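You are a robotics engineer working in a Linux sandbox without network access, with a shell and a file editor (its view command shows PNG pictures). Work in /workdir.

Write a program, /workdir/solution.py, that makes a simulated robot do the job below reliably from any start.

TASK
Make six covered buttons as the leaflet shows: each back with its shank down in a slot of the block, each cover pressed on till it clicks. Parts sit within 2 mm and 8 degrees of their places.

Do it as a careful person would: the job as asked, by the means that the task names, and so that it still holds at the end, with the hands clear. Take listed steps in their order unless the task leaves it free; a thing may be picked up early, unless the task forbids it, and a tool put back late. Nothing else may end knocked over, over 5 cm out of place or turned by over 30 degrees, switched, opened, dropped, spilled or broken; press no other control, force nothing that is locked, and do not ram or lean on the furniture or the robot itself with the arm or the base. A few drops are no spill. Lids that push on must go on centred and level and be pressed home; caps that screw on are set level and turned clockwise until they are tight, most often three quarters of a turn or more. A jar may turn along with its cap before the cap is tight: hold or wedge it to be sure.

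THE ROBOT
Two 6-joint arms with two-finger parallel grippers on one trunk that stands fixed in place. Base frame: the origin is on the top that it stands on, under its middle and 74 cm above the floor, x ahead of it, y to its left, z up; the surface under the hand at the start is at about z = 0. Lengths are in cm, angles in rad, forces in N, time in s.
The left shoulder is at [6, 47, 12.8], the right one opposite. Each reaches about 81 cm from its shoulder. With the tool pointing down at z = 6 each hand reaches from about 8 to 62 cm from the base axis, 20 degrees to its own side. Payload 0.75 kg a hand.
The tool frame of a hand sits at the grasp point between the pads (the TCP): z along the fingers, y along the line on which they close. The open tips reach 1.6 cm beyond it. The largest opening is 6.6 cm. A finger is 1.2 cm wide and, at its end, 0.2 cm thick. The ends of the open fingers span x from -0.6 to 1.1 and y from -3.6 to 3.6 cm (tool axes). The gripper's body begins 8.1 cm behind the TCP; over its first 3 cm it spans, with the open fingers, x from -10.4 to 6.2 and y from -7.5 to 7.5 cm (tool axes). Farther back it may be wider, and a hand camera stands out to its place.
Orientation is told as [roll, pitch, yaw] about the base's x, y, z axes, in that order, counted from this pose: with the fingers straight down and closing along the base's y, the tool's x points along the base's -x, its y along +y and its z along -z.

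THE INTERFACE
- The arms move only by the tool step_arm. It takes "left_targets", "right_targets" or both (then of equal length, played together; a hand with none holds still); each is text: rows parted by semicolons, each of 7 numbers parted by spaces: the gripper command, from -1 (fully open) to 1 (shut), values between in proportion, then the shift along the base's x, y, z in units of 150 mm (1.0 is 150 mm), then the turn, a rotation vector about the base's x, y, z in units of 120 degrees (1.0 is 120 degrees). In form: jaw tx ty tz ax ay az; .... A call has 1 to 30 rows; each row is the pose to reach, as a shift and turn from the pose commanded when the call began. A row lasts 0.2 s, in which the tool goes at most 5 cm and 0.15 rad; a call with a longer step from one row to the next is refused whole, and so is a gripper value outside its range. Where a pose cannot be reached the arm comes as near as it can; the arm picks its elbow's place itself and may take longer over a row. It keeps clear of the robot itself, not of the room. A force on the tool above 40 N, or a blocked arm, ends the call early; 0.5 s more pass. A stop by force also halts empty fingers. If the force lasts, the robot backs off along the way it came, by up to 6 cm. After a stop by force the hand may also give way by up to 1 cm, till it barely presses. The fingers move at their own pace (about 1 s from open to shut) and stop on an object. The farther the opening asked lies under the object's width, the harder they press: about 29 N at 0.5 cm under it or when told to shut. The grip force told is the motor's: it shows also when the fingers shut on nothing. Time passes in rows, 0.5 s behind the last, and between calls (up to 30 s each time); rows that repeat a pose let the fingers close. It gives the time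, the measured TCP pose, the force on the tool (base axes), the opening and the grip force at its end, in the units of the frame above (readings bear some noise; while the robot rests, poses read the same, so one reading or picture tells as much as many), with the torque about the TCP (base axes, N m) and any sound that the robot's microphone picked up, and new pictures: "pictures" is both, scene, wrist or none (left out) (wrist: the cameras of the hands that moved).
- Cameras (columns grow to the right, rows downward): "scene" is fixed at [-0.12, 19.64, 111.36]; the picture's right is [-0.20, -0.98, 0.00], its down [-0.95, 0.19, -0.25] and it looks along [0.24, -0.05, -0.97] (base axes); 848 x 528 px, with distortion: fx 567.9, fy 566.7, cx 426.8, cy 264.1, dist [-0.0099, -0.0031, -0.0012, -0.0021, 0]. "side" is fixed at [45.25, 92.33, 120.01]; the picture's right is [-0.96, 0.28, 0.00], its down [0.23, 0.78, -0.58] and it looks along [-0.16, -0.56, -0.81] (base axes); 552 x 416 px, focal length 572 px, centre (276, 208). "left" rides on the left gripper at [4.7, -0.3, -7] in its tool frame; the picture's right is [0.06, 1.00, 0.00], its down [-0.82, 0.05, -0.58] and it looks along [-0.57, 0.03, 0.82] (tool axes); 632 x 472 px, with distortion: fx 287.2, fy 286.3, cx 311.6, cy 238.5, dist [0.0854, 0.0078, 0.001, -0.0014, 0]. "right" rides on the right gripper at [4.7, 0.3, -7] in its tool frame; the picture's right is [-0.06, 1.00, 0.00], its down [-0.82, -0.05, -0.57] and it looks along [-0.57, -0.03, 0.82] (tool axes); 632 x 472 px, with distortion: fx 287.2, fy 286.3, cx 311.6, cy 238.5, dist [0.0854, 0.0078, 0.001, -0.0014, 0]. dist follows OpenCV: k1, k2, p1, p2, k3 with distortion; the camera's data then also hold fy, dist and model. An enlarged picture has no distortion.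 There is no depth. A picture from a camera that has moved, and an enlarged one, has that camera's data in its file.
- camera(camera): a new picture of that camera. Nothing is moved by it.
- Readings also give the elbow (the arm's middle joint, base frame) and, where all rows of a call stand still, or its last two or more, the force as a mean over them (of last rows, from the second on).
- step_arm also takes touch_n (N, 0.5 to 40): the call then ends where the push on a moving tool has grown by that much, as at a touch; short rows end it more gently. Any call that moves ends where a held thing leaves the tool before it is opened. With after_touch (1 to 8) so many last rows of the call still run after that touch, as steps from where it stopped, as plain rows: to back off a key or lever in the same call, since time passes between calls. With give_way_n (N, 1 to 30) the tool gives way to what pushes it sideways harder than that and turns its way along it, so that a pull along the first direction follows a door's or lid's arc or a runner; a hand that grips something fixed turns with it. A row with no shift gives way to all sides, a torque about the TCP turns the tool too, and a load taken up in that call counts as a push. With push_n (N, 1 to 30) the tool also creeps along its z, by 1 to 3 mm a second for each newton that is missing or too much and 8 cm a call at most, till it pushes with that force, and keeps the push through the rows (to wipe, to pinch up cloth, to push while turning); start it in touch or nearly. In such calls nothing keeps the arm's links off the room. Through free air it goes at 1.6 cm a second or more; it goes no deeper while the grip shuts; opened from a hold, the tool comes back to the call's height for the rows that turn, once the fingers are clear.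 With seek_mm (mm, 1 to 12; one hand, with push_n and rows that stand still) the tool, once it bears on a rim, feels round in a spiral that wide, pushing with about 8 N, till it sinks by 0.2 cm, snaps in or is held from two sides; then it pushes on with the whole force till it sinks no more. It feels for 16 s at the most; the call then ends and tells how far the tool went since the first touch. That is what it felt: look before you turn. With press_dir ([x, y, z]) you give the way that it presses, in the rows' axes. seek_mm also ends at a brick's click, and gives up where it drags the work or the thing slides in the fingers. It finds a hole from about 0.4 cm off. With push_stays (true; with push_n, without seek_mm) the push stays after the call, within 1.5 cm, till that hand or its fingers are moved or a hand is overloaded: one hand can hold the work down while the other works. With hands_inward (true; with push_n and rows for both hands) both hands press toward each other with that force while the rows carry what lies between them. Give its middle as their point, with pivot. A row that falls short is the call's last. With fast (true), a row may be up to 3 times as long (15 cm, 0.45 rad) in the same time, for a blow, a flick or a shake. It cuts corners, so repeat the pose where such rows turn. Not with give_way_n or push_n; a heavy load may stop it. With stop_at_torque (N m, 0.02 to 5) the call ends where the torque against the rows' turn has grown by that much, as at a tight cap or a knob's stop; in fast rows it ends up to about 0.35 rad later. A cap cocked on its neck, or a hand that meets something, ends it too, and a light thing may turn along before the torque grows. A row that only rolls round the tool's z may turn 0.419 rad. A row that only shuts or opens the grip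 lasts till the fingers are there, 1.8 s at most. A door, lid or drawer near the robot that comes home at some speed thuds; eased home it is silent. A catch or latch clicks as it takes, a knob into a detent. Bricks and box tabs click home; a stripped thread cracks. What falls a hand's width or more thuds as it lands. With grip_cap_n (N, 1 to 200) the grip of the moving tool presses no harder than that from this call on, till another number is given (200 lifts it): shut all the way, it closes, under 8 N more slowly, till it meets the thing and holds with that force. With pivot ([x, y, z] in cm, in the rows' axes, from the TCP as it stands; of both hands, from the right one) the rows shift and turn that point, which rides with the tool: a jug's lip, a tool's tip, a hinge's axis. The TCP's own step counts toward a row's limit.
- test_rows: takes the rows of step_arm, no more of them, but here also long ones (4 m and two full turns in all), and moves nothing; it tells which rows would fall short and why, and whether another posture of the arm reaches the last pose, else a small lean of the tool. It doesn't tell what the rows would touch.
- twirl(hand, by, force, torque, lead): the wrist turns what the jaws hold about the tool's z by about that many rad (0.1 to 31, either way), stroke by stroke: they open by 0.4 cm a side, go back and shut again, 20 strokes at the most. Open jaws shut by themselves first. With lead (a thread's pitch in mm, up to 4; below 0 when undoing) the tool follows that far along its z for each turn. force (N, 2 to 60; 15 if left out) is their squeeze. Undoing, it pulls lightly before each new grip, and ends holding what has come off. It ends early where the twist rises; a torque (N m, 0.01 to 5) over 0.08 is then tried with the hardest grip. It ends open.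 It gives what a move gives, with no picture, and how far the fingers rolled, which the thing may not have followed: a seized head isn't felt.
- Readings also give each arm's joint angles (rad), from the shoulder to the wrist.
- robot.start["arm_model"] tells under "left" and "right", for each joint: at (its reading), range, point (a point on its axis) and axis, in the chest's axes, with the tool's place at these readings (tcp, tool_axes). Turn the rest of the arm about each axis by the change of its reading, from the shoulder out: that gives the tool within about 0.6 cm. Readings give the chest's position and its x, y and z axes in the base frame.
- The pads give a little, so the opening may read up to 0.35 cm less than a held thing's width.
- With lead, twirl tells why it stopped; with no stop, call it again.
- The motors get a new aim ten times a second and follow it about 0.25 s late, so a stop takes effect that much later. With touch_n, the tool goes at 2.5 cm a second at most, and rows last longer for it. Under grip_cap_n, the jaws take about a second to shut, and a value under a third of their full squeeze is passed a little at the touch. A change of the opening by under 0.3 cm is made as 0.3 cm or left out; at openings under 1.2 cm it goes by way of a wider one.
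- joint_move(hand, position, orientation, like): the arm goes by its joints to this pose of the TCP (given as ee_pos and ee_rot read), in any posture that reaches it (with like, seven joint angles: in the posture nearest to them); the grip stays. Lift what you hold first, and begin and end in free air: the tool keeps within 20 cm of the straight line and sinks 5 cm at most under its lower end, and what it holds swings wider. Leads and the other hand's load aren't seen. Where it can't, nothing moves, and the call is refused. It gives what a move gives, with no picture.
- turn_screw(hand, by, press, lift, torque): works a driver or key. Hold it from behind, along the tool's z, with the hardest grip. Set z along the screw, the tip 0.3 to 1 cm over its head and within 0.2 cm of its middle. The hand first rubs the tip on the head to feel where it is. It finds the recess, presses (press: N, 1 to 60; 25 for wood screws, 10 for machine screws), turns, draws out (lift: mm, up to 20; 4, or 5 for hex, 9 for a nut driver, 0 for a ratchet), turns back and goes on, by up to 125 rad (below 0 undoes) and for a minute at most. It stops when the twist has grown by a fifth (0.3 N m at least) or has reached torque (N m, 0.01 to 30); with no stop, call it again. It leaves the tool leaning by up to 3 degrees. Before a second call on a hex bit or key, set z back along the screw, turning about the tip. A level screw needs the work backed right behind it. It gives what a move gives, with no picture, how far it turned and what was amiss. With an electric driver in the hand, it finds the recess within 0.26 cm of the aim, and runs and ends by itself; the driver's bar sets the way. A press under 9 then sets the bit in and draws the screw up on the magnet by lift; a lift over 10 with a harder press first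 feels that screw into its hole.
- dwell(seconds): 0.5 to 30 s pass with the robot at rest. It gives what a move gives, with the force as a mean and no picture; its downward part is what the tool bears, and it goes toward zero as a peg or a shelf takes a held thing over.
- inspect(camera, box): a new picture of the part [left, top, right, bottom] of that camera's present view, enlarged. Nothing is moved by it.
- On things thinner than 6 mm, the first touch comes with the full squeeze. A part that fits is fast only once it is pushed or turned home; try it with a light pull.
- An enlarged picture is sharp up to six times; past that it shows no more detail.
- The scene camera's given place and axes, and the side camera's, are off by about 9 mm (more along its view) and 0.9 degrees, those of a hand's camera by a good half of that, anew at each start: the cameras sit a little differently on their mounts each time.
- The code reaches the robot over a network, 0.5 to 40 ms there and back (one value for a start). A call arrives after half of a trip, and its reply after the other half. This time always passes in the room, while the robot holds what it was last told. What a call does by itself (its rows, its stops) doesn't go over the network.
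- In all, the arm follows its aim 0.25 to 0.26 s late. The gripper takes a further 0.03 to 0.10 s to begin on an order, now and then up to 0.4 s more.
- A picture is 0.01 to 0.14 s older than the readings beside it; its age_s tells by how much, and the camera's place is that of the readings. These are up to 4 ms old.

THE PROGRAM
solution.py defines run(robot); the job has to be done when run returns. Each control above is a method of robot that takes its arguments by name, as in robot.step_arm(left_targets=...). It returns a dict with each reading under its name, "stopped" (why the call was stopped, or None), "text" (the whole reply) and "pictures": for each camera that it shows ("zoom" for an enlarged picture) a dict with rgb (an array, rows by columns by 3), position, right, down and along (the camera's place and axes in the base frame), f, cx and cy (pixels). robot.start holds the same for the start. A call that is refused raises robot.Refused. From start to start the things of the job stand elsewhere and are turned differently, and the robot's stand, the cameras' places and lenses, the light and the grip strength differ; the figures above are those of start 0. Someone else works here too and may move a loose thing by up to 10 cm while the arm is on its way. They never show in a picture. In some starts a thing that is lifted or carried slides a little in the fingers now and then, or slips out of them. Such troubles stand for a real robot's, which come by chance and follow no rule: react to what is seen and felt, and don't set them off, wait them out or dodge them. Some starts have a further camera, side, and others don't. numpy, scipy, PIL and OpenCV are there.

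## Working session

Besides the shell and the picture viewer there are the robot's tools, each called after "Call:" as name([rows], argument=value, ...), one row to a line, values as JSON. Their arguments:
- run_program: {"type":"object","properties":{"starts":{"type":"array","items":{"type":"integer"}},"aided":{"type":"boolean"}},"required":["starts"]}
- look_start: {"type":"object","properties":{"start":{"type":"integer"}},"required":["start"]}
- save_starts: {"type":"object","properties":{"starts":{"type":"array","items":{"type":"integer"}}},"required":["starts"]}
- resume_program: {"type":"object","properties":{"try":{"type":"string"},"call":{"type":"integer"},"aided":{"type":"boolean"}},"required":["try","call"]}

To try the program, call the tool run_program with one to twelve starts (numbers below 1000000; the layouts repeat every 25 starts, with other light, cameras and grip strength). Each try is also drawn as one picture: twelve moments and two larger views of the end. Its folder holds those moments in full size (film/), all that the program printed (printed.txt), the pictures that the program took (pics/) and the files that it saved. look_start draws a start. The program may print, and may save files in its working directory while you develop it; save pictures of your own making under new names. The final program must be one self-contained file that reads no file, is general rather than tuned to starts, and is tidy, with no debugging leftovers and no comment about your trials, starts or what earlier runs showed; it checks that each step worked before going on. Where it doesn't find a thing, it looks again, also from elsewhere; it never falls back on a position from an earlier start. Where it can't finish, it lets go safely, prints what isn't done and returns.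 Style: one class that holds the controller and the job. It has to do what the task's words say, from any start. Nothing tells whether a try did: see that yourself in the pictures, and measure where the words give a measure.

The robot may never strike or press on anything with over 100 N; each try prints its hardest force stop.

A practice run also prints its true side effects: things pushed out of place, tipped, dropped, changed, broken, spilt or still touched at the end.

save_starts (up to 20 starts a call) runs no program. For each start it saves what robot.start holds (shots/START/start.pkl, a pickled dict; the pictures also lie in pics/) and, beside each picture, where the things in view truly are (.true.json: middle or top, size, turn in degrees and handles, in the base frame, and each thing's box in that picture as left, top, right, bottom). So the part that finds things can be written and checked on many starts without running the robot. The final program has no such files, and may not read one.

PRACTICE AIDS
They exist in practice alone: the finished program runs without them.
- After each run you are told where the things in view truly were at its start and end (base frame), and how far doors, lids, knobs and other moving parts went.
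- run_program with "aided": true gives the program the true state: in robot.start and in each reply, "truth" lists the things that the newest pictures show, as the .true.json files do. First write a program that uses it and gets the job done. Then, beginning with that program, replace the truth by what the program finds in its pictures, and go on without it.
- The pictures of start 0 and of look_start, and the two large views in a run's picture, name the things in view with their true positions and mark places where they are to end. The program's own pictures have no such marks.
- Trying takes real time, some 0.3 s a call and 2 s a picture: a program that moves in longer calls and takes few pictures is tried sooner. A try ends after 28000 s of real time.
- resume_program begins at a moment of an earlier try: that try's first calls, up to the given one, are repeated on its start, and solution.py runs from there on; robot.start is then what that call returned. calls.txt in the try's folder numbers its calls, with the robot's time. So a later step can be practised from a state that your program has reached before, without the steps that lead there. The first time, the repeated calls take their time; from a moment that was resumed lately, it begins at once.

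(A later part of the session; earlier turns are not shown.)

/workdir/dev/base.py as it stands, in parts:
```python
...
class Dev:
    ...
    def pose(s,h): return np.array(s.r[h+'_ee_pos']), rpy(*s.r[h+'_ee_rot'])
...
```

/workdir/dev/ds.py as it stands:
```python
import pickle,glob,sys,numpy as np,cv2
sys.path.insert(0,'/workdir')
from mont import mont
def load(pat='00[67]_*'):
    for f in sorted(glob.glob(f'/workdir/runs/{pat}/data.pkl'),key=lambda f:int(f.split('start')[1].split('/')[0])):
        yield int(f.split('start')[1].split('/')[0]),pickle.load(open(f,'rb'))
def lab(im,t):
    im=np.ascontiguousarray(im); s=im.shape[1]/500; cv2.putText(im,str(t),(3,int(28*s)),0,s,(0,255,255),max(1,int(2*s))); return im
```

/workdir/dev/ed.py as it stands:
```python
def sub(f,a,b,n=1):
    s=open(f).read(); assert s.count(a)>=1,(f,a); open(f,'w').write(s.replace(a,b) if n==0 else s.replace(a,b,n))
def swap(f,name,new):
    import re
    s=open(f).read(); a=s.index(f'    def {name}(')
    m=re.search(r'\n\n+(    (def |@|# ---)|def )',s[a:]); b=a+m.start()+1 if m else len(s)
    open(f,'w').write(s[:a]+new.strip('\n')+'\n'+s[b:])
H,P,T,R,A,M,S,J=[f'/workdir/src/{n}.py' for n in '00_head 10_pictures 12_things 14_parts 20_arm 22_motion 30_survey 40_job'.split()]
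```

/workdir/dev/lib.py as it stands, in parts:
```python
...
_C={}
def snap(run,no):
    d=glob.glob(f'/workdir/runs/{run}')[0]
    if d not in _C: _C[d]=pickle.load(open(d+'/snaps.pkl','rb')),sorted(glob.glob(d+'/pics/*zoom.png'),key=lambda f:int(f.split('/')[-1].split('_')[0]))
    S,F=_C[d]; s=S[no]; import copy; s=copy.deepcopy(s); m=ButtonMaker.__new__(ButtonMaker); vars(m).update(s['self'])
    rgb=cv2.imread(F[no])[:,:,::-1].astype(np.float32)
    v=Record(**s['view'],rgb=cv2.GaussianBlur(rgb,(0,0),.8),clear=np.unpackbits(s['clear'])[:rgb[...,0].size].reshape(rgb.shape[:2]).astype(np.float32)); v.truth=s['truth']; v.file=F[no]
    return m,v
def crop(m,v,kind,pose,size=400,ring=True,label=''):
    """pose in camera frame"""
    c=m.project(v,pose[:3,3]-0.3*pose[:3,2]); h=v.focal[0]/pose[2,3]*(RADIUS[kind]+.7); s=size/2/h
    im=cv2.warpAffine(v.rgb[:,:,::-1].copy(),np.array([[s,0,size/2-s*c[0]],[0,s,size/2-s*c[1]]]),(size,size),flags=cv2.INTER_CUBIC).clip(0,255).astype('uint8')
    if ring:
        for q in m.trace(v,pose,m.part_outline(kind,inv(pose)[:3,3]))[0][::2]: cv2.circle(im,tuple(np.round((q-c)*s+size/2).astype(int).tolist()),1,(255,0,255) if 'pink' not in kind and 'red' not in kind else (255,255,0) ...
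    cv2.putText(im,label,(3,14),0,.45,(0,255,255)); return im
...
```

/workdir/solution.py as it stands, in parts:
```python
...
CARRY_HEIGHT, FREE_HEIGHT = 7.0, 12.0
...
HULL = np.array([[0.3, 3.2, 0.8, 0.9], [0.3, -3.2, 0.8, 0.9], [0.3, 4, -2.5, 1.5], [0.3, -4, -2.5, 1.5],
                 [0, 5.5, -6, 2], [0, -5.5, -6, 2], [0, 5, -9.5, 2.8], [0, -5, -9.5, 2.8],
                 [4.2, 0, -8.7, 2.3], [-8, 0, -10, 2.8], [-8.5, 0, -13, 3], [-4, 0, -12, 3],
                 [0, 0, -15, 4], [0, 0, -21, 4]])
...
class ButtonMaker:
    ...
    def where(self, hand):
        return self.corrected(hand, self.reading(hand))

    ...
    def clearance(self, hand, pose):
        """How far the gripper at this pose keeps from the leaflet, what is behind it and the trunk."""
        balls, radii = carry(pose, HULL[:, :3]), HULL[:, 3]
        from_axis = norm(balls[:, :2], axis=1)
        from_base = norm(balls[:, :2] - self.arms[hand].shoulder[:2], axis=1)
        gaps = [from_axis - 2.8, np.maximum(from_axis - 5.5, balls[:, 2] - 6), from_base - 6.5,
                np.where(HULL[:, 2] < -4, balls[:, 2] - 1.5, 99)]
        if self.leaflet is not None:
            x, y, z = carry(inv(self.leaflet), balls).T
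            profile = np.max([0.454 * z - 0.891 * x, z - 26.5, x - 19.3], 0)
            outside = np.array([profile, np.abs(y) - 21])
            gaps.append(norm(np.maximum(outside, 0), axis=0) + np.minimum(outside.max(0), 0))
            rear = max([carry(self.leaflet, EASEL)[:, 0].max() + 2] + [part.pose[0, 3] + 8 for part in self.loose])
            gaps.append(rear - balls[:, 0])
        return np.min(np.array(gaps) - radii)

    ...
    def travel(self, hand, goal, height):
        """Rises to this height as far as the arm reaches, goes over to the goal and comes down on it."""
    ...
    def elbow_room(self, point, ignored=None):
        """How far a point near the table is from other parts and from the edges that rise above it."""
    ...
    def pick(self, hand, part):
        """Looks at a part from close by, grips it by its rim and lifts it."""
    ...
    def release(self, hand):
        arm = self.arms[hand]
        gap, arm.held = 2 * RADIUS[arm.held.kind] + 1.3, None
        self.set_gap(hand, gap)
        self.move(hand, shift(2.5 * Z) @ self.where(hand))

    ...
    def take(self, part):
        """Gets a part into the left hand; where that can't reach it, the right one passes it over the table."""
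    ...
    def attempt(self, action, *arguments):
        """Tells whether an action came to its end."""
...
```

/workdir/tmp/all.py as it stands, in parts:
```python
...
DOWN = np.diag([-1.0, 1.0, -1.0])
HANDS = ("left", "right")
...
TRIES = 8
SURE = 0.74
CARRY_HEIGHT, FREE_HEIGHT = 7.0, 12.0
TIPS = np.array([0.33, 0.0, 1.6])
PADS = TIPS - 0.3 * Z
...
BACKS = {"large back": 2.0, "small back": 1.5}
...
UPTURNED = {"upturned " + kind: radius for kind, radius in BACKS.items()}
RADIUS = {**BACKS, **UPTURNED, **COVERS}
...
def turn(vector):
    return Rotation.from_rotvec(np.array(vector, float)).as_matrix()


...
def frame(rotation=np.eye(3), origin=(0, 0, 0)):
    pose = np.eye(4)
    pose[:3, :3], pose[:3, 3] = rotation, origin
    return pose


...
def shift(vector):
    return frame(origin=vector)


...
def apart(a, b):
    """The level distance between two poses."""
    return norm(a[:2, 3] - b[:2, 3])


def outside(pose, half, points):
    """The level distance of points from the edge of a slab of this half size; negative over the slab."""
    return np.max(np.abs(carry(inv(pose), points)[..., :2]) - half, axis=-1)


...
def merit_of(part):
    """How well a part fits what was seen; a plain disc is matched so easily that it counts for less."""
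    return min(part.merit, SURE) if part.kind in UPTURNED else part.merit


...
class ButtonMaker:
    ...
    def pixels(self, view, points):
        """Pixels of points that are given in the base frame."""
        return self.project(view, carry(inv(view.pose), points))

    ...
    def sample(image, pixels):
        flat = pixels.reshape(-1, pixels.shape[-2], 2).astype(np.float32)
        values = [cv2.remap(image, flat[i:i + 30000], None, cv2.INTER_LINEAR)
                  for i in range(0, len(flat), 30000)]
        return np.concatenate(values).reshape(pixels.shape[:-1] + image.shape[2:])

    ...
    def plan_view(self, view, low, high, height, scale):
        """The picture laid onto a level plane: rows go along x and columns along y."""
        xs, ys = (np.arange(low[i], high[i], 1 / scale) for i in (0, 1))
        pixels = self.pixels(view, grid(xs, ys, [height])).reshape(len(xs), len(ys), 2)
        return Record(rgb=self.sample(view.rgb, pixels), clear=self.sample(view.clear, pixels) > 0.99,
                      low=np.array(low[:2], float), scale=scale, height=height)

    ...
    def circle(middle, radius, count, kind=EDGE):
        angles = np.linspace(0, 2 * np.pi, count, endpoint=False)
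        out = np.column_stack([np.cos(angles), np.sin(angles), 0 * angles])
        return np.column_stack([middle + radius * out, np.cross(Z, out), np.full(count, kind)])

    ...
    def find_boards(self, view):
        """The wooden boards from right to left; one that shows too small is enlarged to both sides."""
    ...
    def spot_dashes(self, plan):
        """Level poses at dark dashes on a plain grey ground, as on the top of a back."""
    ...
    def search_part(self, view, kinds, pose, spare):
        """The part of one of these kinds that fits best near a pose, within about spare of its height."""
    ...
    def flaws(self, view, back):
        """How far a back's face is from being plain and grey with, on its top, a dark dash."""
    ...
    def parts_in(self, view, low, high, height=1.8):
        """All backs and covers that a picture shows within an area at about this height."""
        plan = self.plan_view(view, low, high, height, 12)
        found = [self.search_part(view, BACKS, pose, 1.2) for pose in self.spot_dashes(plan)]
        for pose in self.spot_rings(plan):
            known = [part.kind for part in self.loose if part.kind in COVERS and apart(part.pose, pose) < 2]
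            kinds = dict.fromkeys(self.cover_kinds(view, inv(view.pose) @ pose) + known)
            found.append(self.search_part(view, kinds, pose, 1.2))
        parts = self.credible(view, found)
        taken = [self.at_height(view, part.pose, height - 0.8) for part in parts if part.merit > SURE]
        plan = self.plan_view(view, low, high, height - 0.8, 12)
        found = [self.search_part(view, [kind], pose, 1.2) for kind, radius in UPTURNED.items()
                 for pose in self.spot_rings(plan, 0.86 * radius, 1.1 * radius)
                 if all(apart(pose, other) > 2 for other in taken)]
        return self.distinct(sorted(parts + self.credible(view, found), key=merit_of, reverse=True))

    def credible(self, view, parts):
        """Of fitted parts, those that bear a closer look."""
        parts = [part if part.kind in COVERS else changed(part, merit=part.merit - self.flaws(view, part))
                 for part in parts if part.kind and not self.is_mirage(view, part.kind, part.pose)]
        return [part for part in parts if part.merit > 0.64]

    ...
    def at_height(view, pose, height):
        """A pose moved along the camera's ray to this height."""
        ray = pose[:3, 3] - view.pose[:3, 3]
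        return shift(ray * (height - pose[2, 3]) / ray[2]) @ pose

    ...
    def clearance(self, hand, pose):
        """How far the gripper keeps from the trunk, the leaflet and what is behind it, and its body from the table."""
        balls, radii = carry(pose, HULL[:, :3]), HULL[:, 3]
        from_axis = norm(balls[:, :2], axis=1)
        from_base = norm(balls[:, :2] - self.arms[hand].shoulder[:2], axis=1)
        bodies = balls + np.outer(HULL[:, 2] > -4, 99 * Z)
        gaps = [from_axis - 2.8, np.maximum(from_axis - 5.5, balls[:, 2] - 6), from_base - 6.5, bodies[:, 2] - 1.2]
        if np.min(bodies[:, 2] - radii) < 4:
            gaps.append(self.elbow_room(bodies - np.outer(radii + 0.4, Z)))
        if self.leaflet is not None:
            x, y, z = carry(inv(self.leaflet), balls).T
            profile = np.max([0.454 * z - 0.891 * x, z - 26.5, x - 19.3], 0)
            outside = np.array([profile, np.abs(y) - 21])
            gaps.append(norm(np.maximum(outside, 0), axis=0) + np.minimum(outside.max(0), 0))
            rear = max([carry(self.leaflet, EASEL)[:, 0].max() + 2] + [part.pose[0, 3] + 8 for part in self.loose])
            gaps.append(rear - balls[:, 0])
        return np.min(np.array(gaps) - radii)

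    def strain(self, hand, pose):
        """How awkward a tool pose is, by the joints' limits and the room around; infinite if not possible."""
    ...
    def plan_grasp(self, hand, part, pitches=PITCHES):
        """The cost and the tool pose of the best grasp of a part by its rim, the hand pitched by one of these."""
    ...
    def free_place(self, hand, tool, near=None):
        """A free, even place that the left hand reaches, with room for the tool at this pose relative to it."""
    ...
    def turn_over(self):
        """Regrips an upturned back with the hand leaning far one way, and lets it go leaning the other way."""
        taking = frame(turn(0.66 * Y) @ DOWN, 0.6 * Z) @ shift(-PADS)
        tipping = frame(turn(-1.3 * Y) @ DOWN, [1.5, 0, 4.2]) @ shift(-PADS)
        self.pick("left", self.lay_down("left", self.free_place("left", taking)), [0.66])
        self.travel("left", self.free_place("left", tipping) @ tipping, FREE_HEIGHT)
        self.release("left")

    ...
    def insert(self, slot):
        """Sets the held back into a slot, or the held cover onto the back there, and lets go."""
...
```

View /workdir/tmp/m.png

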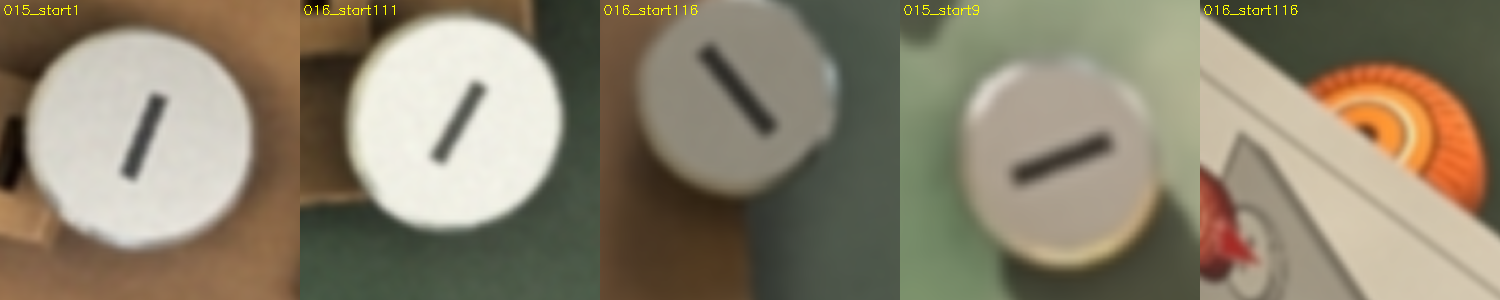

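```bash
cd /workdir/dev && cat > t7.py <<'EOF'
from lib import *
import lib,time
out=pickle.load(open('../tmp/flips.pkl','rb')); ims=[]
for r,no,kind,c,tilt,hand,dist,t in out:
    m,v=snap(r,no)
    if v.focal[0]/dist<9: continue
    true=np.round((m.block[:3,3]-[3.7,4,2])/5)*5+[3.7,4,2]; c=c+m.block[:3,3]-true
    if m.sample(v.clear,m.pixels(v,m.circle(c,RADIUS[kind],24)[:,:3])).mean()<.9: continue
    plan=m.plan_view(v,c[:2]-4,c[:2]+4,c[2]+0.9 if hand else 1.8,12)
    for p in m.spot_dashes(plan):
        f=m.search_part(v,BACKS,p,1.2)
        if f.kind and f.merit>0.55 and apart(m.at_height(v,f.pose,c[2]),shift(c))<2.5:
            print(r,no,hand,f.kind,f.pose[:3,3],round(f.merit,2),round(float(m.flaws(v,f)),2))
            ims.append(crop(m,v,f.kind,inv(v.pose)@f.pose,200,False,f'{r[9:]} {no}'))
while len(ims)%8: ims.append(ims[0]*0)
cv2.imwrite('../tmp/m.png',np.vstack([np.hstack(ims[i:i+8]) for i in range(0,len(ims),8)]))
EOF
python t7.py
```

```text
017_start204 63 None large back [33.413 27.215 -1.463] 0.68 0.14
017_start204 66 None large back [33.414 27.07  -0.948] 0.7 0.13
017_start204 69 None large back [33.402 27.073 -0.978] 0.69 0.14
017_start204 70 None small back [33.63  26.157  3.352] 0.7 0.17
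017_start204 77 left small back [32.938 26.391  2.111] 0.7 0.41
017_start222 17 None large back [33.532 34.102  7.14 ] 0.66 0.16
017_start222 20 None large back [32.644 34.113 10.176] 0.71 0.24
017_start222 23 None large back [33.37  34.108  7.623] 0.66 0.14
017_start222 35 left large back [35.24  34.127  2.061] 0.62 0.07
017_start222 101 left large back [34.87  34.145  2.459] 0.7 0.05
017_start222 152 left large back [35.284 34.079  1.962] 0.68 0.09
017_start222 153 None large back [33.657 34.075  7.009] 0.66 0.1
017_start222 156 None large back [33.614 34.08   7.176] 0.72 0.07
017_start222 159 None large back [34.119 34.121  5.627] 0.67 0.11
017_start222 160 None large back [33.267 34.097  8.304] 0.71 0.1
017_start222 168 left large back [34.967 34.116  2.461] 0.7 0.05
017_start222 185 left large back [34.971 34.115  2.425] 0.7 0.06
017_start222 235 left large back [35.64  34.185  2.389] 0.67 0.37
017_start227 259 left large back [14.306  1.028  1.214] 0.61 0.06
017_start227 391 left small back [19.64  37.52   3.309] 0.58 0.28
018_start593220 42 None small back [32.693 43.562  4.665] 0.7 0.6
018_start593220 59 left small back [33.455 44.192  2.864] 0.68 0.23
```

View /workdir/tmp/m.png

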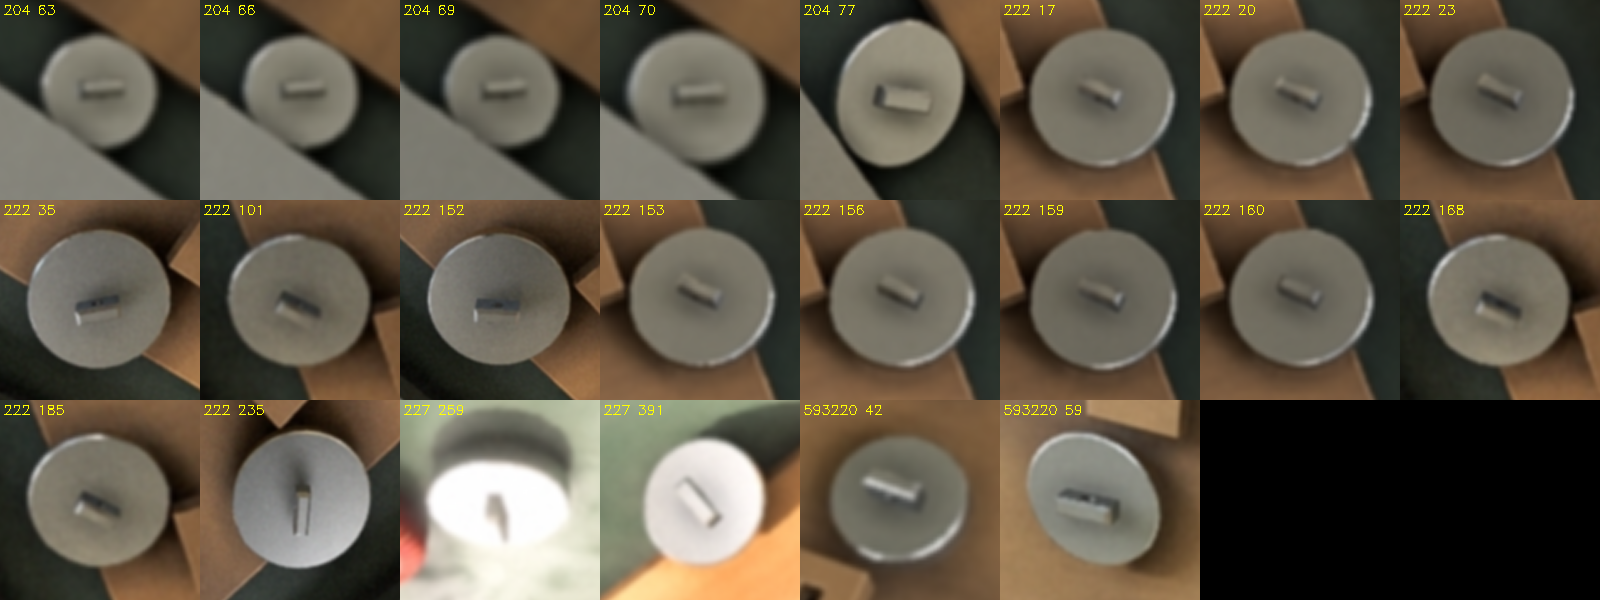

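```bash
cd /workdir && cat > /tmp/e.py <<'EOF'
import sys; sys.path.insert(0,'/workdir/dev')
from ed import *
sub(H,'SURE = 0.74\n','# Merits of a fit: the least that is believed, the most that a plain disc counts for, and a sure one.\nCREDIBLE, PLAIN, SURE = 0.64, 0.68, 0.75\n')
sub(H,'min(part.merit, SURE)','min(part.merit, PLAIN)')
sub(R,"if part.merit > SURE]\n        plan","if part.merit > PLAIN]\n        plan")
sub(R,"if part.merit > 0.64]","if part.merit > CREDIBLE]")
EOF
python /tmp/e.py; cd dev; cat > t8.py <<'EOF'
from lib import *
import lib,time
for d in sorted(glob.glob('/workdir/runs/01[56]*')):
    run=d.split('/')[-1]; lib._C.clear()
    m,v=snap(run,7); B=m.find_boards(v)
    m,v=snap(run,14); m.boards=B
    t0=time.time()
    taking = frame(turn(0.66 * Y) @ DOWN, 0.6 * Z) @ shift(-PADS)
    tipping = frame(turn(-1.3 * Y) @ DOWN, [1.5, 0, 4.2]) @ shift(-PADS)
    o=[]
    for tool in (taking,tipping):
        try:
            p=m.free_place('left',tool); o.append(f"{p[:3,3]} y{np.degrees(np.arctan2(p[1,0],p[0,0])):.0f} s{m.strain('left',p@tool):.1f}")
        except Setback as e: o.append(str(e))
    t1=time.time()
    c=[min(m.plan_grasp(h,p)[0] for h in HANDS) for p in m.loose[:12]]
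    print(run,o,f'{t1-t0:.1f}s {time.time()-t1:.1f}s',np.round(c,1))
EOF
python t8.py
```

```text
015_start0 ['[12. 17.  0.] y-90 s5.7', '[34.5 36.5  0.8] y-90 s5.7'] 5.1s 2.6s [0.3 0.  0.  1.  0.1 0.  0.  0.  0.  1.  0.5 0. ]
015_start1 ['[42. 41.  0.] y60 s5.8', '[28.5 -4.   0.8] y0 s6.7'] 5.1s 2.3s [0.  0.2 0.  0.1 1.  0.2 0.  0.  0.  0.5 0.  0.2]
015_start10 ['[16.5 30.5  0. ] y-60 s5.7', '[30.  -4.   0.8] y-150 s5.7'] 4.3s 2.4s [0.  0.  0.2 0.  0.8 0.  0.1 0.9 0.1 0.1 1.1 0. ]
015_start19 ['[37.5 54.5  0. ] y30 s5.7', '[33.  35.   0.8] y60 s5.7'] 4.6s 2.4s [0.  0.  0.  0.7 0.5 0.1 0.  1.5 2.5 0.  0.1 0. ]
015_start2 ['[12.  12.5  0. ] y-60 s5.7', '[12.  12.5  0. ] y0 s10.1'] 5.8s 2.7s [0.8 0.3 1.3 0.  1.3 0.  0.1 0.1 0.  0.1 0.  1. ]
015_start20 ['[31.5 -2.5  0.8] y30 s2.7', '[31.5 -2.5  0.8] y-150 s5.7'] 4.4s 2.3s [0.  0.5 0.  1.9 1.2 0.  0.2 1.  0.1 0.  0.1 0. ]
015_start21 ['[16.5 27.5  0. ] y-60 s5.7', '[33.  35.   0.8] y-90 s5.7'] 4.5s 2.4s [0.  0.  0.  0.  0.3 0.1 0.1 1.2 1.9 0.  0.  0. ]
015_start24 ['[21.  42.5  0. ] y0 s5.7', '[34.5 35.   0.8] y-90 s5.7'] 3.9s 2.2s [0.  0.  0.1 0.  0.  0.1 0.1 1.3 0.  0.1 0.  0.6]
015_start5 ['[31.5 -1.   0.8] y-150 s2.6', '[30.  -2.5  0.8] y0 s5.7'] 4.0s 2.2s [0.  0.  0.6 0.1 0.2 0.1 1.  0.1 0.  0.  0.  0. ]
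015_start6 ['[42.  48.5  0. ] y0 s5.7', '[28.5 36.5  0.8] y-90 s5.9'] 4.2s 2.2s [0.  0.  0.3 0.  1.2 2.  0.1 0.  0.1 1.7 0.  0. ]
015_start7 ['[43.5 44.   0. ] y0 s5.7', '[28.5 38.   0.8] y-90 s5.7'] 4.6s 2.2s [0.  0.  0.  0.1 0.1 0.  0.7 0.  0.  0.3 0.  0. ]
015_start9 ['[34.5 -1.   0.8] y-150 s2.7', '[33.  -1.   0.8] y30 s5.7'] 4.3s 2.3s [0.6 0.  0.  0.1 0.1 1.9 0.  0.  0.  0.  0.9 0. ]
016_start103 ['[12.  12.5  0. ] y-90 s5.7', '[30.  -5.5  0.8] y0 s5.7'] 5.0s 2.4s [1.7 0.  0.  0.  0.  0.  0.  1.1 0.1 0.7 0.  0.1]
016_start108 ['[16.5 29.   0. ] y-60 s5.7', '[33.  38.   0.8] y60 s5.7'] 4.5s 2.2s [0.5 0.  0.  0.  0.  0.  1.3 0.8 0.2 0.1 0.8 1. ]
016_start111 ['[37.5 56.   0. ] y30 s5.7', '[34.5 35.   0.8] y-90 s5.7'] 4.7s 2.1s [0.  0.  0.8 0.  0.  0.  0.1 0.  0.8 0.1 0.1 0.1]
016_start112 ['[25.5 -5.5  0.8] y60 s2.7', '[28.5 -5.5  0.8] y0 s6.7'] 4.0s 2.1s [ 0.   1.6  0.   0.   0.  11.7  1.3  0.   0.   0.   0.1  1.6]
016_start113 ['[15.  12.5  0. ] y-90 s5.7', '[28.5 30.5  0.8] y30 s5.7'] 4.3s 2.1s [0.  0.  0.4 0.  0.  0.  0.1 0.8 1.  0.1 0.  0.1]
016_start114 ['[16.5 26.   0. ] y-60 s5.7', '[34.5 35.   0.8] y-90 s5.7'] 4.1s 2.2s [0.1 0.  0.  0.  0.1 0.  0.1 0.8 0.1 0.1 0.7 0.1]
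016_start115 ['[16.5 26.   0. ] y-60 s5.7', '[33.  30.5  0.8] y30 s5.6'] 5.1s 2.4s [0.1 0.  0.  0.  0.  0.  0.1 1.  0.1 0.1 0.1 0.1]
016_start116 ['[42. 38.  0.] y0 s5.7', '[28.5 29.   0.8] y30 s5.7'] 4.5s 2.3s [0.3 0.  0.  0.  0.  0.  0.  0.7 0.1 0.1 1.1]
016_start117 ['[15. 35.  0.] y-60 s5.7', '[28.5 38.   0.8] y-90 s5.7'] 5.7s 2.6s [0.  0.  0.  0.  0.  0.3 0.1 0.1 1.2 0.  1.2 0.1]
016_start118 ['[39.  54.5  0. ] y0 s5.7', '[33.  33.5  0.8] y-90 s5.7'] 4.8s 2.5s [0.  0.  0.8 0.  0.  0.  0.8 0.  0.1 0.  1.6 1.3]
016_start122 ['[33.  -1.   0.8] y-150 s2.7', '[33.  -1.   0.8] y30 s5.7'] 4.7s 2.4s [0.  0.  0.  0.5 0.  0.  0.  1.  0.1 1.1 0.1 0. ]
016_start123 ['[43.5 42.5  0. ] y0 s5.7', '[28.5 30.5  0.8] y60 s5.7'] 4.9s 2.5s [0.  0.  0.  0.  0.1 0.  3.3 0.1 0.9 0.3 2.7 0.8]
```

```bash
cd /workdir && cat > /tmp/e.py <<'EOF'
import sys; sys.path.insert(0,'/workdir/dev')
from ed import *
sub(M,'''        bodies = balls + np.outer(HULL[:, 2] > -4, 99 * Z)
        gaps = [from_axis - 2.8, np.maximum(from_axis - 5.5, balls[:, 2] - 6), from_base - 6.5, bodies[:, 2] - 1.2]
        if np.min(bodies[:, 2] - radii) < 4:
            gaps.append(self.elbow_room(bodies - np.outer(radii + 0.4, Z)))
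''','''        gaps = [from_axis - 2.8, np.maximum(from_axis - 5.5, balls[:, 2] - 6), from_base - 6.5]
        undersides = balls + np.outer(np.where(HULL[:, 2] < -4, -radii - 0.6, 99), Z)
        if undersides[:, 2].min() < 3.5:
            gaps += [self.elbow_room(undersides), radii + 3 * undersides[:, 2] - 0.8]
''')
sub(M,"outside = np.array([profile, np.abs(y) - 21])\n            gaps.append(norm(np.maximum(outside, 0), axis=0) + np.minimum(outside.max(0), 0))","beyond = np.array([profile, np.abs(y) - 21])\n            gaps.append(norm(np.maximum(beyond, 0), axis=0) + np.minimum(beyond.max(0), 0))")
sub(J,"turn(-1.3 * Y)","turn(-1.23 * Y)")
sub('/workdir/dev/t8.py',"turn(-1.3 * Y)","turn(-1.23 * Y)")
EOF
python /tmp/e.py; cd dev; python t8.py | cut -c1-100; cd ..; cat src/*.py dev/wrap.py > solution.py
```

```text
015_start0 ['[12. 17.  0.] y-90 s0.3', '[18.  15.5  0. ] y0 s0.5'] 1.5s 2.4s [0.3 0.  0.  1.  0.1 0.
015_start1 ['[42. 41.  0.] y60 s0.4', '[42. 53.  0.] y-60 s0.5'] 2.5s 2.4s [0.  0.2 0.  0.1 1.  0.2 
015_start10 ['[18. 32.  0.] y-90 s0.4', '[18. 29.  0.] y30 s0.5'] 2.4s 2.4s [0.  0.  0.2 0.  0.8 0. 
015_start19 ['[37.5 54.5  0. ] y30 s0.3', '[37.5 54.5  0. ] y-60 s0.5'] 2.9s 2.3s [0.  0.  0.  0.7 0
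015_start2 ['[12.  12.5  0. ] y150 s0.5', '[12.  15.5  0. ] y0 s0.5'] 1.9s 2.3s [0.8 0.3 1.3 0.  1.3
015_start20 ['[12.  15.5  0. ] y-90 s0.3', '[21.  21.5  0. ] y0 s0.5'] 2.0s 2.3s [0.  0.5 0.  1.9 1.
015_start21 ['[15. 26.  0.] y-90 s0.3', '[15. 26.  0.] y0 s0.5'] 1.4s 2.5s [0.  0.  0.  0.  0.3 0.1 
015_start24 ['[15.  36.5  0. ] y-60 s0.3', '[21.  24.5  0. ] y0 s0.5'] 2.0s 2.5s [0.  0.  0.1 0.  0.
015_start5 ['[13.5 33.5  0. ] y-60 s0.3', '[19.5 21.5  0. ] y0 s0.5'] 2.0s 2.4s [0.  0.  0.6 0.1 0.2
015_start6 ['[42.  48.5  0. ] y0 s0.3', '[30.  57.5  0. ] y-30 s0.5'] 2.2s 2.4s [0.  0.  0.3 0.  1.2
015_start7 ['[43.5 44.   0. ] y0 s0.3', '[43.5 44.   0. ] y-90 s0.5'] 3.0s 2.1s [0.  0.  0.  0.1 0.1
015_start9 ['[37.5 60.5  0. ] y30 s0.3', '[39.  60.5  0. ] y-60 s0.5'] 2.0s 2.6s [0.6 0.  0.  0.1 0.
016_start103 ['[13.5 14.   0. ] y-90 s0.3', '[13.5 15.5  0. ] y0 s0.5'] 1.8s 2.8s [1.7 0.  0.  0.  0
016_start108 ['[12. 26.  0.] y-90 s0.3', '[12. 26.  0.] y-150 s0.5'] 1.6s 3.0s [0.5 0.  0.  0.  0.  
016_start111 ['[37.5 56.   0. ] y30 s0.3', '[39. 56.  0.] y-60 s0.5'] 3.9s 2.8s [0.  0.  0.8 0.  0. 
016_start112 ['[12.  15.5  0. ] y-90 s0.3', '[15.  15.5  0. ] y0 s0.5'] 1.1s 2.4s [ 0.   1.6  0.   0
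016_start113 ['[15.  12.5  0. ] y180 s0.5', '[16.5 12.5  0. ] y0 s0.5'] 1.9s 3.3s [0.  0.  0.4 0.  0
016_start114 ['[21.  24.5  0. ] y-120 s0.4', '[21.  24.5  0. ] y0 s0.5'] 3.4s 2.5s [0.1 0.  0.  0.  
016_start115 ['[15. 26.  0.] y-60 s0.3', '[19.5 24.5  0. ] y0 s0.5'] 1.9s 2.5s [0.1 0.  0.  0.  0.  
016_start116 ['[42. 41.  0.] y0 s0.3', '[42.  33.5  0. ] y-90 s0.5'] 2.9s 2.3s [0.3 0.  0.  0.  0.  
016_start117 ['[15.  33.5  0. ] y-90 s0.3', '[15. 29.  0.] y30 s0.5'] 2.9s 2.4s [0.  0.  0.  0.  0. 
016_start118 ['[36.  54.5  0. ] y30 s0.3', '[34.5 54.5  0. ] y-60 s0.5'] 3.7s 2.4s [0.  0.  0.8 0.  
016_start122 ['[39.  60.5  0. ] y30 s0.3', '[43.5 60.5  0. ] y90 s0.5'] 2.1s 2.2s [0.  0.  0.  0.5 0
016_start123 ['[33. 50.  0.] y0 s0.3', '[43.5 42.5  0. ] y-90 s0.5'] 3.1s 2.4s [0.  0.  0.  0.  0.1 
```

```bash
cd /workdir && cat > dev/flipper.py <<'EOF'

def flip_one(self,kind):
    tipping = frame(turn(-1.23 * Y) @ DOWN, [1.5, 0, 4.2]) @ shift(-PADS)
    part=min((p for p in self.loose if p.kind==kind),key=lambda p:self.plan_grasp('left',p,[0.66])[0])
    self.pick('left',part,[0.66])
    self.travel("left", self.free_place("left", tipping) @ tipping, FREE_HEIGHT)
    self.release("left")
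def unflip(self,part):
    self.take(part); self.turn_over()
def make_buttons(self):
    for i in range(8):
        if not (self.attempt(self.let_go) and self.attempt(self.survey)): continue
        up=[p for p in self.loose if p.kind in UPTURNED]
        print(i,[f"{p.kind[9:14]}{p.pose[:2,3].round()}" for p in up],[f"{t['name'][:5]}{t['centre']}T{t['tilt']}" for t in self.robot.scene.values() if t['name'].endswith('n back') and t['tilt']>5])
        if i<7: self.attempt(unflip,self,up[0]) if up else self.attempt(flip_one,self,['large back','small back'][i//2%2])
ButtonMaker.make_buttons=make_buttons
EOF
cat src/*.py dev/wrap.py dev/flipper.py > solution.py
```

```text
(no output)
```

Call:
run_program(starts=[0,1,19,21], aided=true)

```text
start 0: the program ran to its end; ended at 585 s after 258 calls; force stops 0; side effects: none; picture: runs/020_start0/film.png
truly, at the start (base frame, cm): large button back middle [16.4, 22.9, 0.8], turned 77.0 degrees; large button back middle [38.1, 40.9, 1.6], turned -3.0 degrees; large button back middle [28.4, 49.9, 1.6], turned -157.0 degrees; small button back middle [38.5, 48.1, 1.6], turned -3.0 degrees; small button back middle [22.7, 25.3, 0.8], turned 64.0 degrees; small button back middle [15.5, 28.5, 0.8], turned -88.0 degrees; blue button cover middle [48.1, -21.7, 0.7], turned 123.0 degrees; yellow button cover middle [20.0, 4.8, 0.7], turned -148.0 degrees; red button cover middle [31.1, -6.2, 1.5], turned 78.0 degrees; green button cover middle [29.4, -17.1, 1.5], turned -94.0 degrees; pink button cover middle [38.0, -10.6, 1.5], turned -94.0 degrees; orange button cover middle [15.5, -8.3, 0.7], turned -144.0 degrees; cover board middle [34.0, -10.2, 0.4], turned -94.0 degrees; button block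 middle [33.7, 14.0, 1.0], turned -90.0 degrees; button leaflet middle [57.4, 15.1, 13.3], turned -89.0 degrees; back board middle [34.2, 41.1, 0.8], turned -93.0 degrees
truly, at the end (base frame, cm): large button back middle [16.4, 23.0, 0.8], turned 77.0 degrees; large button back middle [40.8, 72.4, 1.1], turned 109.0 degrees; large button back middle [28.5, 49.9, 1.6], turned -157.0 degrees; small button back middle [39.9, 59.0, 1.5], turned 50.0 degrees; small button back middle [7.2, 19.7, 0.8], turned -127.0 degrees; small button back middle [15.5, 28.5, 0.8], turned -88.0 degrees; blue button cover middle [48.1, -21.7, 0.7], turned 123.0 degrees; yellow button cover middle [20.0, 4.8, 0.7], turned -148.0 degrees; red button cover middle [31.1, -6.2, 1.5], turned 78.0 degrees; green button cover middle [29.4, -17.1, 1.5], turned -94.0 degrees; pink button cover middle [38.0, -10.6, 1.5], turned -94.0 degrees; orange button cover middle [15.5, -8.3, 0.7], turned -144.0 degrees; orange neckerchief middle [36.4, -47.4, 2.0], its own corners [[34.7, -60.5, 0.1], [40.9, -47.5, 0.1], [42.8, -33.0, 0.1], [24.0, -45.4, 0.1]], 24% lying open; yellow t-shirt middle [32.5, 78.0, 2.2], its own corners (two of the hem, then the upper outer ends) [[37.5, 80.3, 0.3], [32.1, 77.4, 0.2], [29.3, 84.2, 0.1], [36.9, 66.5, 0.1]], the middle of its top edge [28.0, 74.5, 0.2], 22% lying open; back board middle [34.2, 41.1, 0.8], turned -93.0 degrees; cover board middle [34.0, -10.2, 0.4], turned -94.0 degrees
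0 [] ['large[28.4, 49.9, 1.6]T24']
1 ['large[41. 59.]'] []
2 [] ['large[40.8, 72.4, 1.1]T24', 'large[28.4, 49.9, 1.6]T24']
3 [] ['large[40.8, 72.4, 1.1]T24', 'large[28.5, 49.9, 1.6]T24', 'small[39.9, 59.0, 1.5]T90']
4 ['small[20. 18.]'] []
5 ['small[15. 13.]'] []
6 ['small[15. 19.]'] ['large[40.8, 72.4, 1.1]T24', 'large[28.5, 49.9, 1.6]T24', 'small[39.9, 59.0, 1.5]T90', 'small[14.6, 19.7, 0.8]T180']
7 ['small[ 8. 19.]'] ['large[40.8, 72.4, 1.1]T24', 'large[28.5, 49.9, 1.6]T24', 'small[39.9, 59.0, 1.5]T90', 'small[7.2, 19.7, 0.8]T180']
629 s real, 92 pictures

start 1: the program ran to its end; ended at 537 s after 246 calls; force stops 0; side effects: none; picture: runs/020_start1/film.png
truly, at the start (base frame, cm): large button back middle [32.7, 54.7, 0.8], turned 95.0 degrees; large button back middle [32.7, 39.0, 1.6], turned 0.0 degrees; large button back middle [25.6, 36.9, 1.6], turned -2.0 degrees; small button back middle [32.7, 46.2, 1.6], turned 0.0 degrees; small button back middle [46.0, 46.3, 0.8], turned 18.0 degrees; small button back middle [19.4, 32.4, 0.8], turned -18.0 degrees; blue button cover middle [54.7, -26.0, 0.7], turned 106.0 degrees; yellow button cover middle [12.0, -5.1, 0.7], turned 131.0 degrees; red button cover middle [21.6, -11.9, 1.5], turned -34.0 degrees; green button cover middle [24.7, -18.2, 1.5], turned -90.0 degrees; pink button cover middle [32.7, -11.0, 1.5], turned -90.0 degrees; orange button cover middle [47.0, -16.5, 0.7], turned -153.0 degrees; cover board middle [28.7, -11.0, 0.4], turned -90.0 degrees; button leaflet middle [50.2, 15.2, 13.3], turned -86.0 degrees; button block middle [28.7, 14.0, 1.0], turned -90.0 degrees; back board middle [28.7, 39.0, 0.8], turned -90.0 degrees
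truly, at the end (base frame, cm): 
0 [] ['large[25.6, 36.9, 1.6]T24']
1 ['large[34. 57.]'] ['large[33.9, 57.1, 0.8]T180', 'large[25.6, 36.9, 1.6]T24']
2 [] ['large[34.1, 58.8, 0.8]T24', 'large[25.6, 36.9, 1.6]T24']
3 ['small[42. 47.]'] []
4 [] ['large[34.1, 58.8, 0.8]T24', 'large[25.6, 36.9, 1.6]T24', 'small[42.8, 47.7, 0.8]T31']
Setback: the left arm was stopped: stopped in row 25 (left hand): the held thing left the tool; the commanded pose is now the measured one.
5 ['large[43. 53.]'] ['large[42.9, 52.6, 0.8]T180', 'large[25.6, 36.9, 1.6]T24', 'small[42.8, 47.7, 0.8]T31']
6 ['large[47. 59.]'] ['large[47.4, 59.0, 0.8]T180', 'large[25.6, 36.9, 1.6]T24', 'small[42.8, 47.7, 0.8]T31']
7 ['large[40. 66.]'] []
603 s real, 92 pictures

start 19: the program ran to its end; ended at 577 s after 253 calls; force stops 0; side effects: none; picture: runs/020_start19/film.png
truly, at the start (base frame, cm): large button back middle [52.0, 50.5, 0.8], turned -160.0 degrees; large button back middle [37.7, 39.0, 1.6], turned 0.0 degrees; large button back middle [19.6, 44.7, 0.8], turned 128.0 degrees; small button back middle [37.7, 46.2, 1.6], turned 0.0 degrees; small button back middle [57.9, 43.1, 0.8], turned 82.0 degrees; small button back middle [21.3, 25.8, 0.8], turned -8.0 degrees; blue button cover middle [9.0, -9.9, 0.7], turned 106.0 degrees; yellow button cover middle [33.3, -1.9, 1.5], turned 75.0 degrees; red button cover middle [47.9, -20.9, 0.7], turned -124.0 degrees; green button cover middle [29.7, -18.2, 1.5], turned -90.0 degrees; pink button cover middle [37.7, -11.0, 1.5], turned -90.0 degrees; orange button cover middle [15.2, 4.0, 0.7], turned 176.0 degrees; orange neckerchief middle [36.4, -47.4, 2.0], its own corners [[34.7, -60.5, 0.1], [40.9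, -47.5, 0.1], [42.8, -33.0, 0.1], [24.0, -45.4, 0.1]], 24% lying open; back board middle [33.7, 39.0, 0.8], turned -90.0 degrees; button block middle [33.7, 14.0, 1.0], turned -90.0 degrees; button leaflet middle [56.8, 11.3, 13.3], turned -92.0 degrees
truly, at the end (base frame, cm): large button back middle [31.2, 64.8, 0.8], turned 87.0 degrees; large button back middle [20.5, 68.0, 0.8], turned -137.0 degrees; large button back middle [19.6, 44.7, 0.8], turned 128.0 degrees; small button back middle [37.7, 46.2, 1.6], turned 0.0 degrees; small button back middle [57.9, 43.1, 0.8], turned 82.0 degrees; small button back middle [18.2, 22.9, 0.8], turned -106.0 degrees; blue button cover middle [9.0, -9.9, 0.7], turned 106.0 degrees; yellow button cover middle [33.3, -1.9, 1.5], turned 75.0 degrees; red button cover middle [47.9, -20.9, 0.7], turned -124.0 degrees; green button cover middle [29.7, -18.2, 1.5], turned -90.0 degrees; pink button cover middle [37.7, -11.0, 1.5], turned -90.0 degrees; orange button cover middle [15.2, 4.0, 0.7], turned 176.0 degrees; orange neckerchief middle [36.4, -47.4, 2.0], its own corners [[34.7, -60.5, 0.1], [40.9, -47.5, 0.1], [42.8, -33.0, 0.1], [24.0, -45.4, 0.1]], 24% lying open; yellow t-shirt middle [32.5, 78.0, 2.2], its own corners (two of the hem, then the upper outer ends) [[37.5, 80.3, 0.3], [32.1, 77.4, 0.2], [29.3, 84.2, 0.1], [36.9, 66.5, 0.2]], the middle of its top edge [28.0, 74.5, 0.2], 22% lying open; cover board middle [33.7, -11.0, 0.4], turned -90.0 degrees; back board middle [33.7, 39.0, 0.8], turned -90.0 degrees
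0 [] []
1 ['large[37. 55.]'] ['large[36.7, 55.6, 0.8]T180']
2 ['large[25. 62.]'] ['large[25.3, 62.5, 0.8]T180']
3 [] ['large[20.5, 68.0, 0.8]T180']
4 ['small[18. 24.]'] []
5 [] ['large[20.5, 68.0, 0.8]T180']
6 ['large[43. 55.]'] ['large[43.1, 55.8, 0.8]T180', 'large[20.5, 68.0, 0.8]T180']
7 ['large[31. 65.]'] ['large[31.2, 64.8, 0.8]T180', 'large[20.5, 68.0, 0.8]T180']
646 s real, 92 pictures

start 21: the program ran to its end; ended at 586 s after 268 calls; force stops 0; side effects: none; picture: runs/020_start21/film.png
truly, at the start (base frame, cm): large button back middle [11.2, 32.7, 0.8], turned -97.0 degrees; large button back middle [37.7, 39.0, 1.6], turned 0.0 degrees; large button back middle [20.6, 22.1, 0.8], turned -56.0 degrees; small button back middle [37.7, 46.2, 1.6], turned 0.0 degrees; small button back middle [18.4, 7.0, 0.8], turned -59.0 degrees; small button back middle [22.9, 36.7, 0.8], turned 48.0 degrees; blue button cover middle [52.5, -31.0, 0.7], turned -93.0 degrees; yellow button cover middle [35.4, -3.0, 1.5], turned -18.0 degrees; red button cover middle [40.6, -17.2, 1.5], turned -31.0 degrees; green button cover middle [29.7, -18.2, 1.5], turned -90.0 degrees; pink button cover middle [37.7, -11.0, 1.5], turned -90.0 degrees; orange button cover middle [13.0, -7.6, 0.7], turned -148.0 degrees; cover board middle [33.7, -11.0, 0.4], turned -90.0 degrees; button block middle [33.7, 14.0, 1.0], turned -90.0 degrees; button leaflet middle [56.9, 11.4, 13.3], turned -80.0 degrees; back board middle [33.7, 39.0, 0.8], turned -90.0 degrees
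truly, at the end (base frame, cm): large button back middle [11.2, 32.7, 0.8], turned -97.0 degrees; large button back middle [41.4, 55.3, 0.8], turned 64.0 degrees; large button back middle [14.7, 21.7, 0.8], turned 13.0 degrees; small button back middle [36.7, 59.5, 0.8], turned 176.0 degrees; small button back middle [18.4, 7.0, 0.8], turned -59.0 degrees; small button back middle [21.1, 38.2, 0.8], turned 72.0 degrees; blue button cover middle [52.5, -31.0, 0.7], turned -93.0 degrees; yellow button cover middle [35.4, -3.0, 1.5], turned -18.0 degrees; red button cover middle [40.6, -17.2, 1.5], turned -31.0 degrees; green button cover middle [29.7, -18.2, 1.5], turned -90.0 degrees; pink button cover middle [37.7, -11.0, 1.5], turned -90.0 degrees; orange button cover middle [13.0, -7.6, 0.7], turned -148.0 degrees; orange neckerchief middle [36.4, -47.4, 2.0], its own corners [[34.7, -60.5, 0.1], [40.9, -47.5, 0.1], [42.8, -33.0, 0.1], [24.0, -45.4, 0.1]], 24% lying open; yellow t-shirt middle [32.5, 78.0, 2.2], its own corners (two of the hem, then the upper outer ends) [[37.5, 80.3, 0.3], [32.1, 77.4, 0.2], [29.3, 84.2, 0.1], [36.9, 66.5, 0.1]], the middle of its top edge [28.0, 74.5, 0.2], 22% lying open; cover board middle [33.7, -11.0, 0.4], turned -90.0 degrees; back board middle [34.9, 42.2, 0.8], turned -127.0 degrees
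0 [] []
1 ['large[17. 21.]'] ['large[17.4, 21.0, 0.8]T180']
2 [] ['large[14.7, 21.7, 0.8]T24']
3 ['small[36. 56.]'] ['large[36.9, 43.2, 1.6]T24', 'large[14.7, 21.7, 0.8]T24', 'small[37.0, 57.0, 0.8]T180', 'small[21.1, 38.2, 0.8]T31']
4 [] ['large[36.9, 43.2, 1.6]T24', 'large[14.7, 21.7, 0.8]T24', 'small[36.7, 59.5, 0.8]T31', 'small[21.1, 38.2, 0.8]T31']
5 ['large[41. 55.]'] ['large[42.2, 56.1, 0.8]T180', 'large[14.7, 21.7, 0.8]T24', 'small[36.7, 59.5, 0.8]T31', 'small[21.1, 38.2, 0.8]T31']
6 ['large[38. 62.]'] ['large[39.3, 63.3, 0.8]T180', 'large[14.7, 21.7, 0.8]T24', 'small[36.7, 59.5, 0.8]T31', 'small[21.1, 38.2, 0.8]T31']
7 ['large[41. 55.]'] ['large[41.4, 55.3, 0.8]T180', 'large[14.7, 21.7, 0.8]T24', 'small[36.7, 59.5, 0.8]T31', 'small[21.1, 38.2, 0.8]T31']
709 s real, 92 pictures
```

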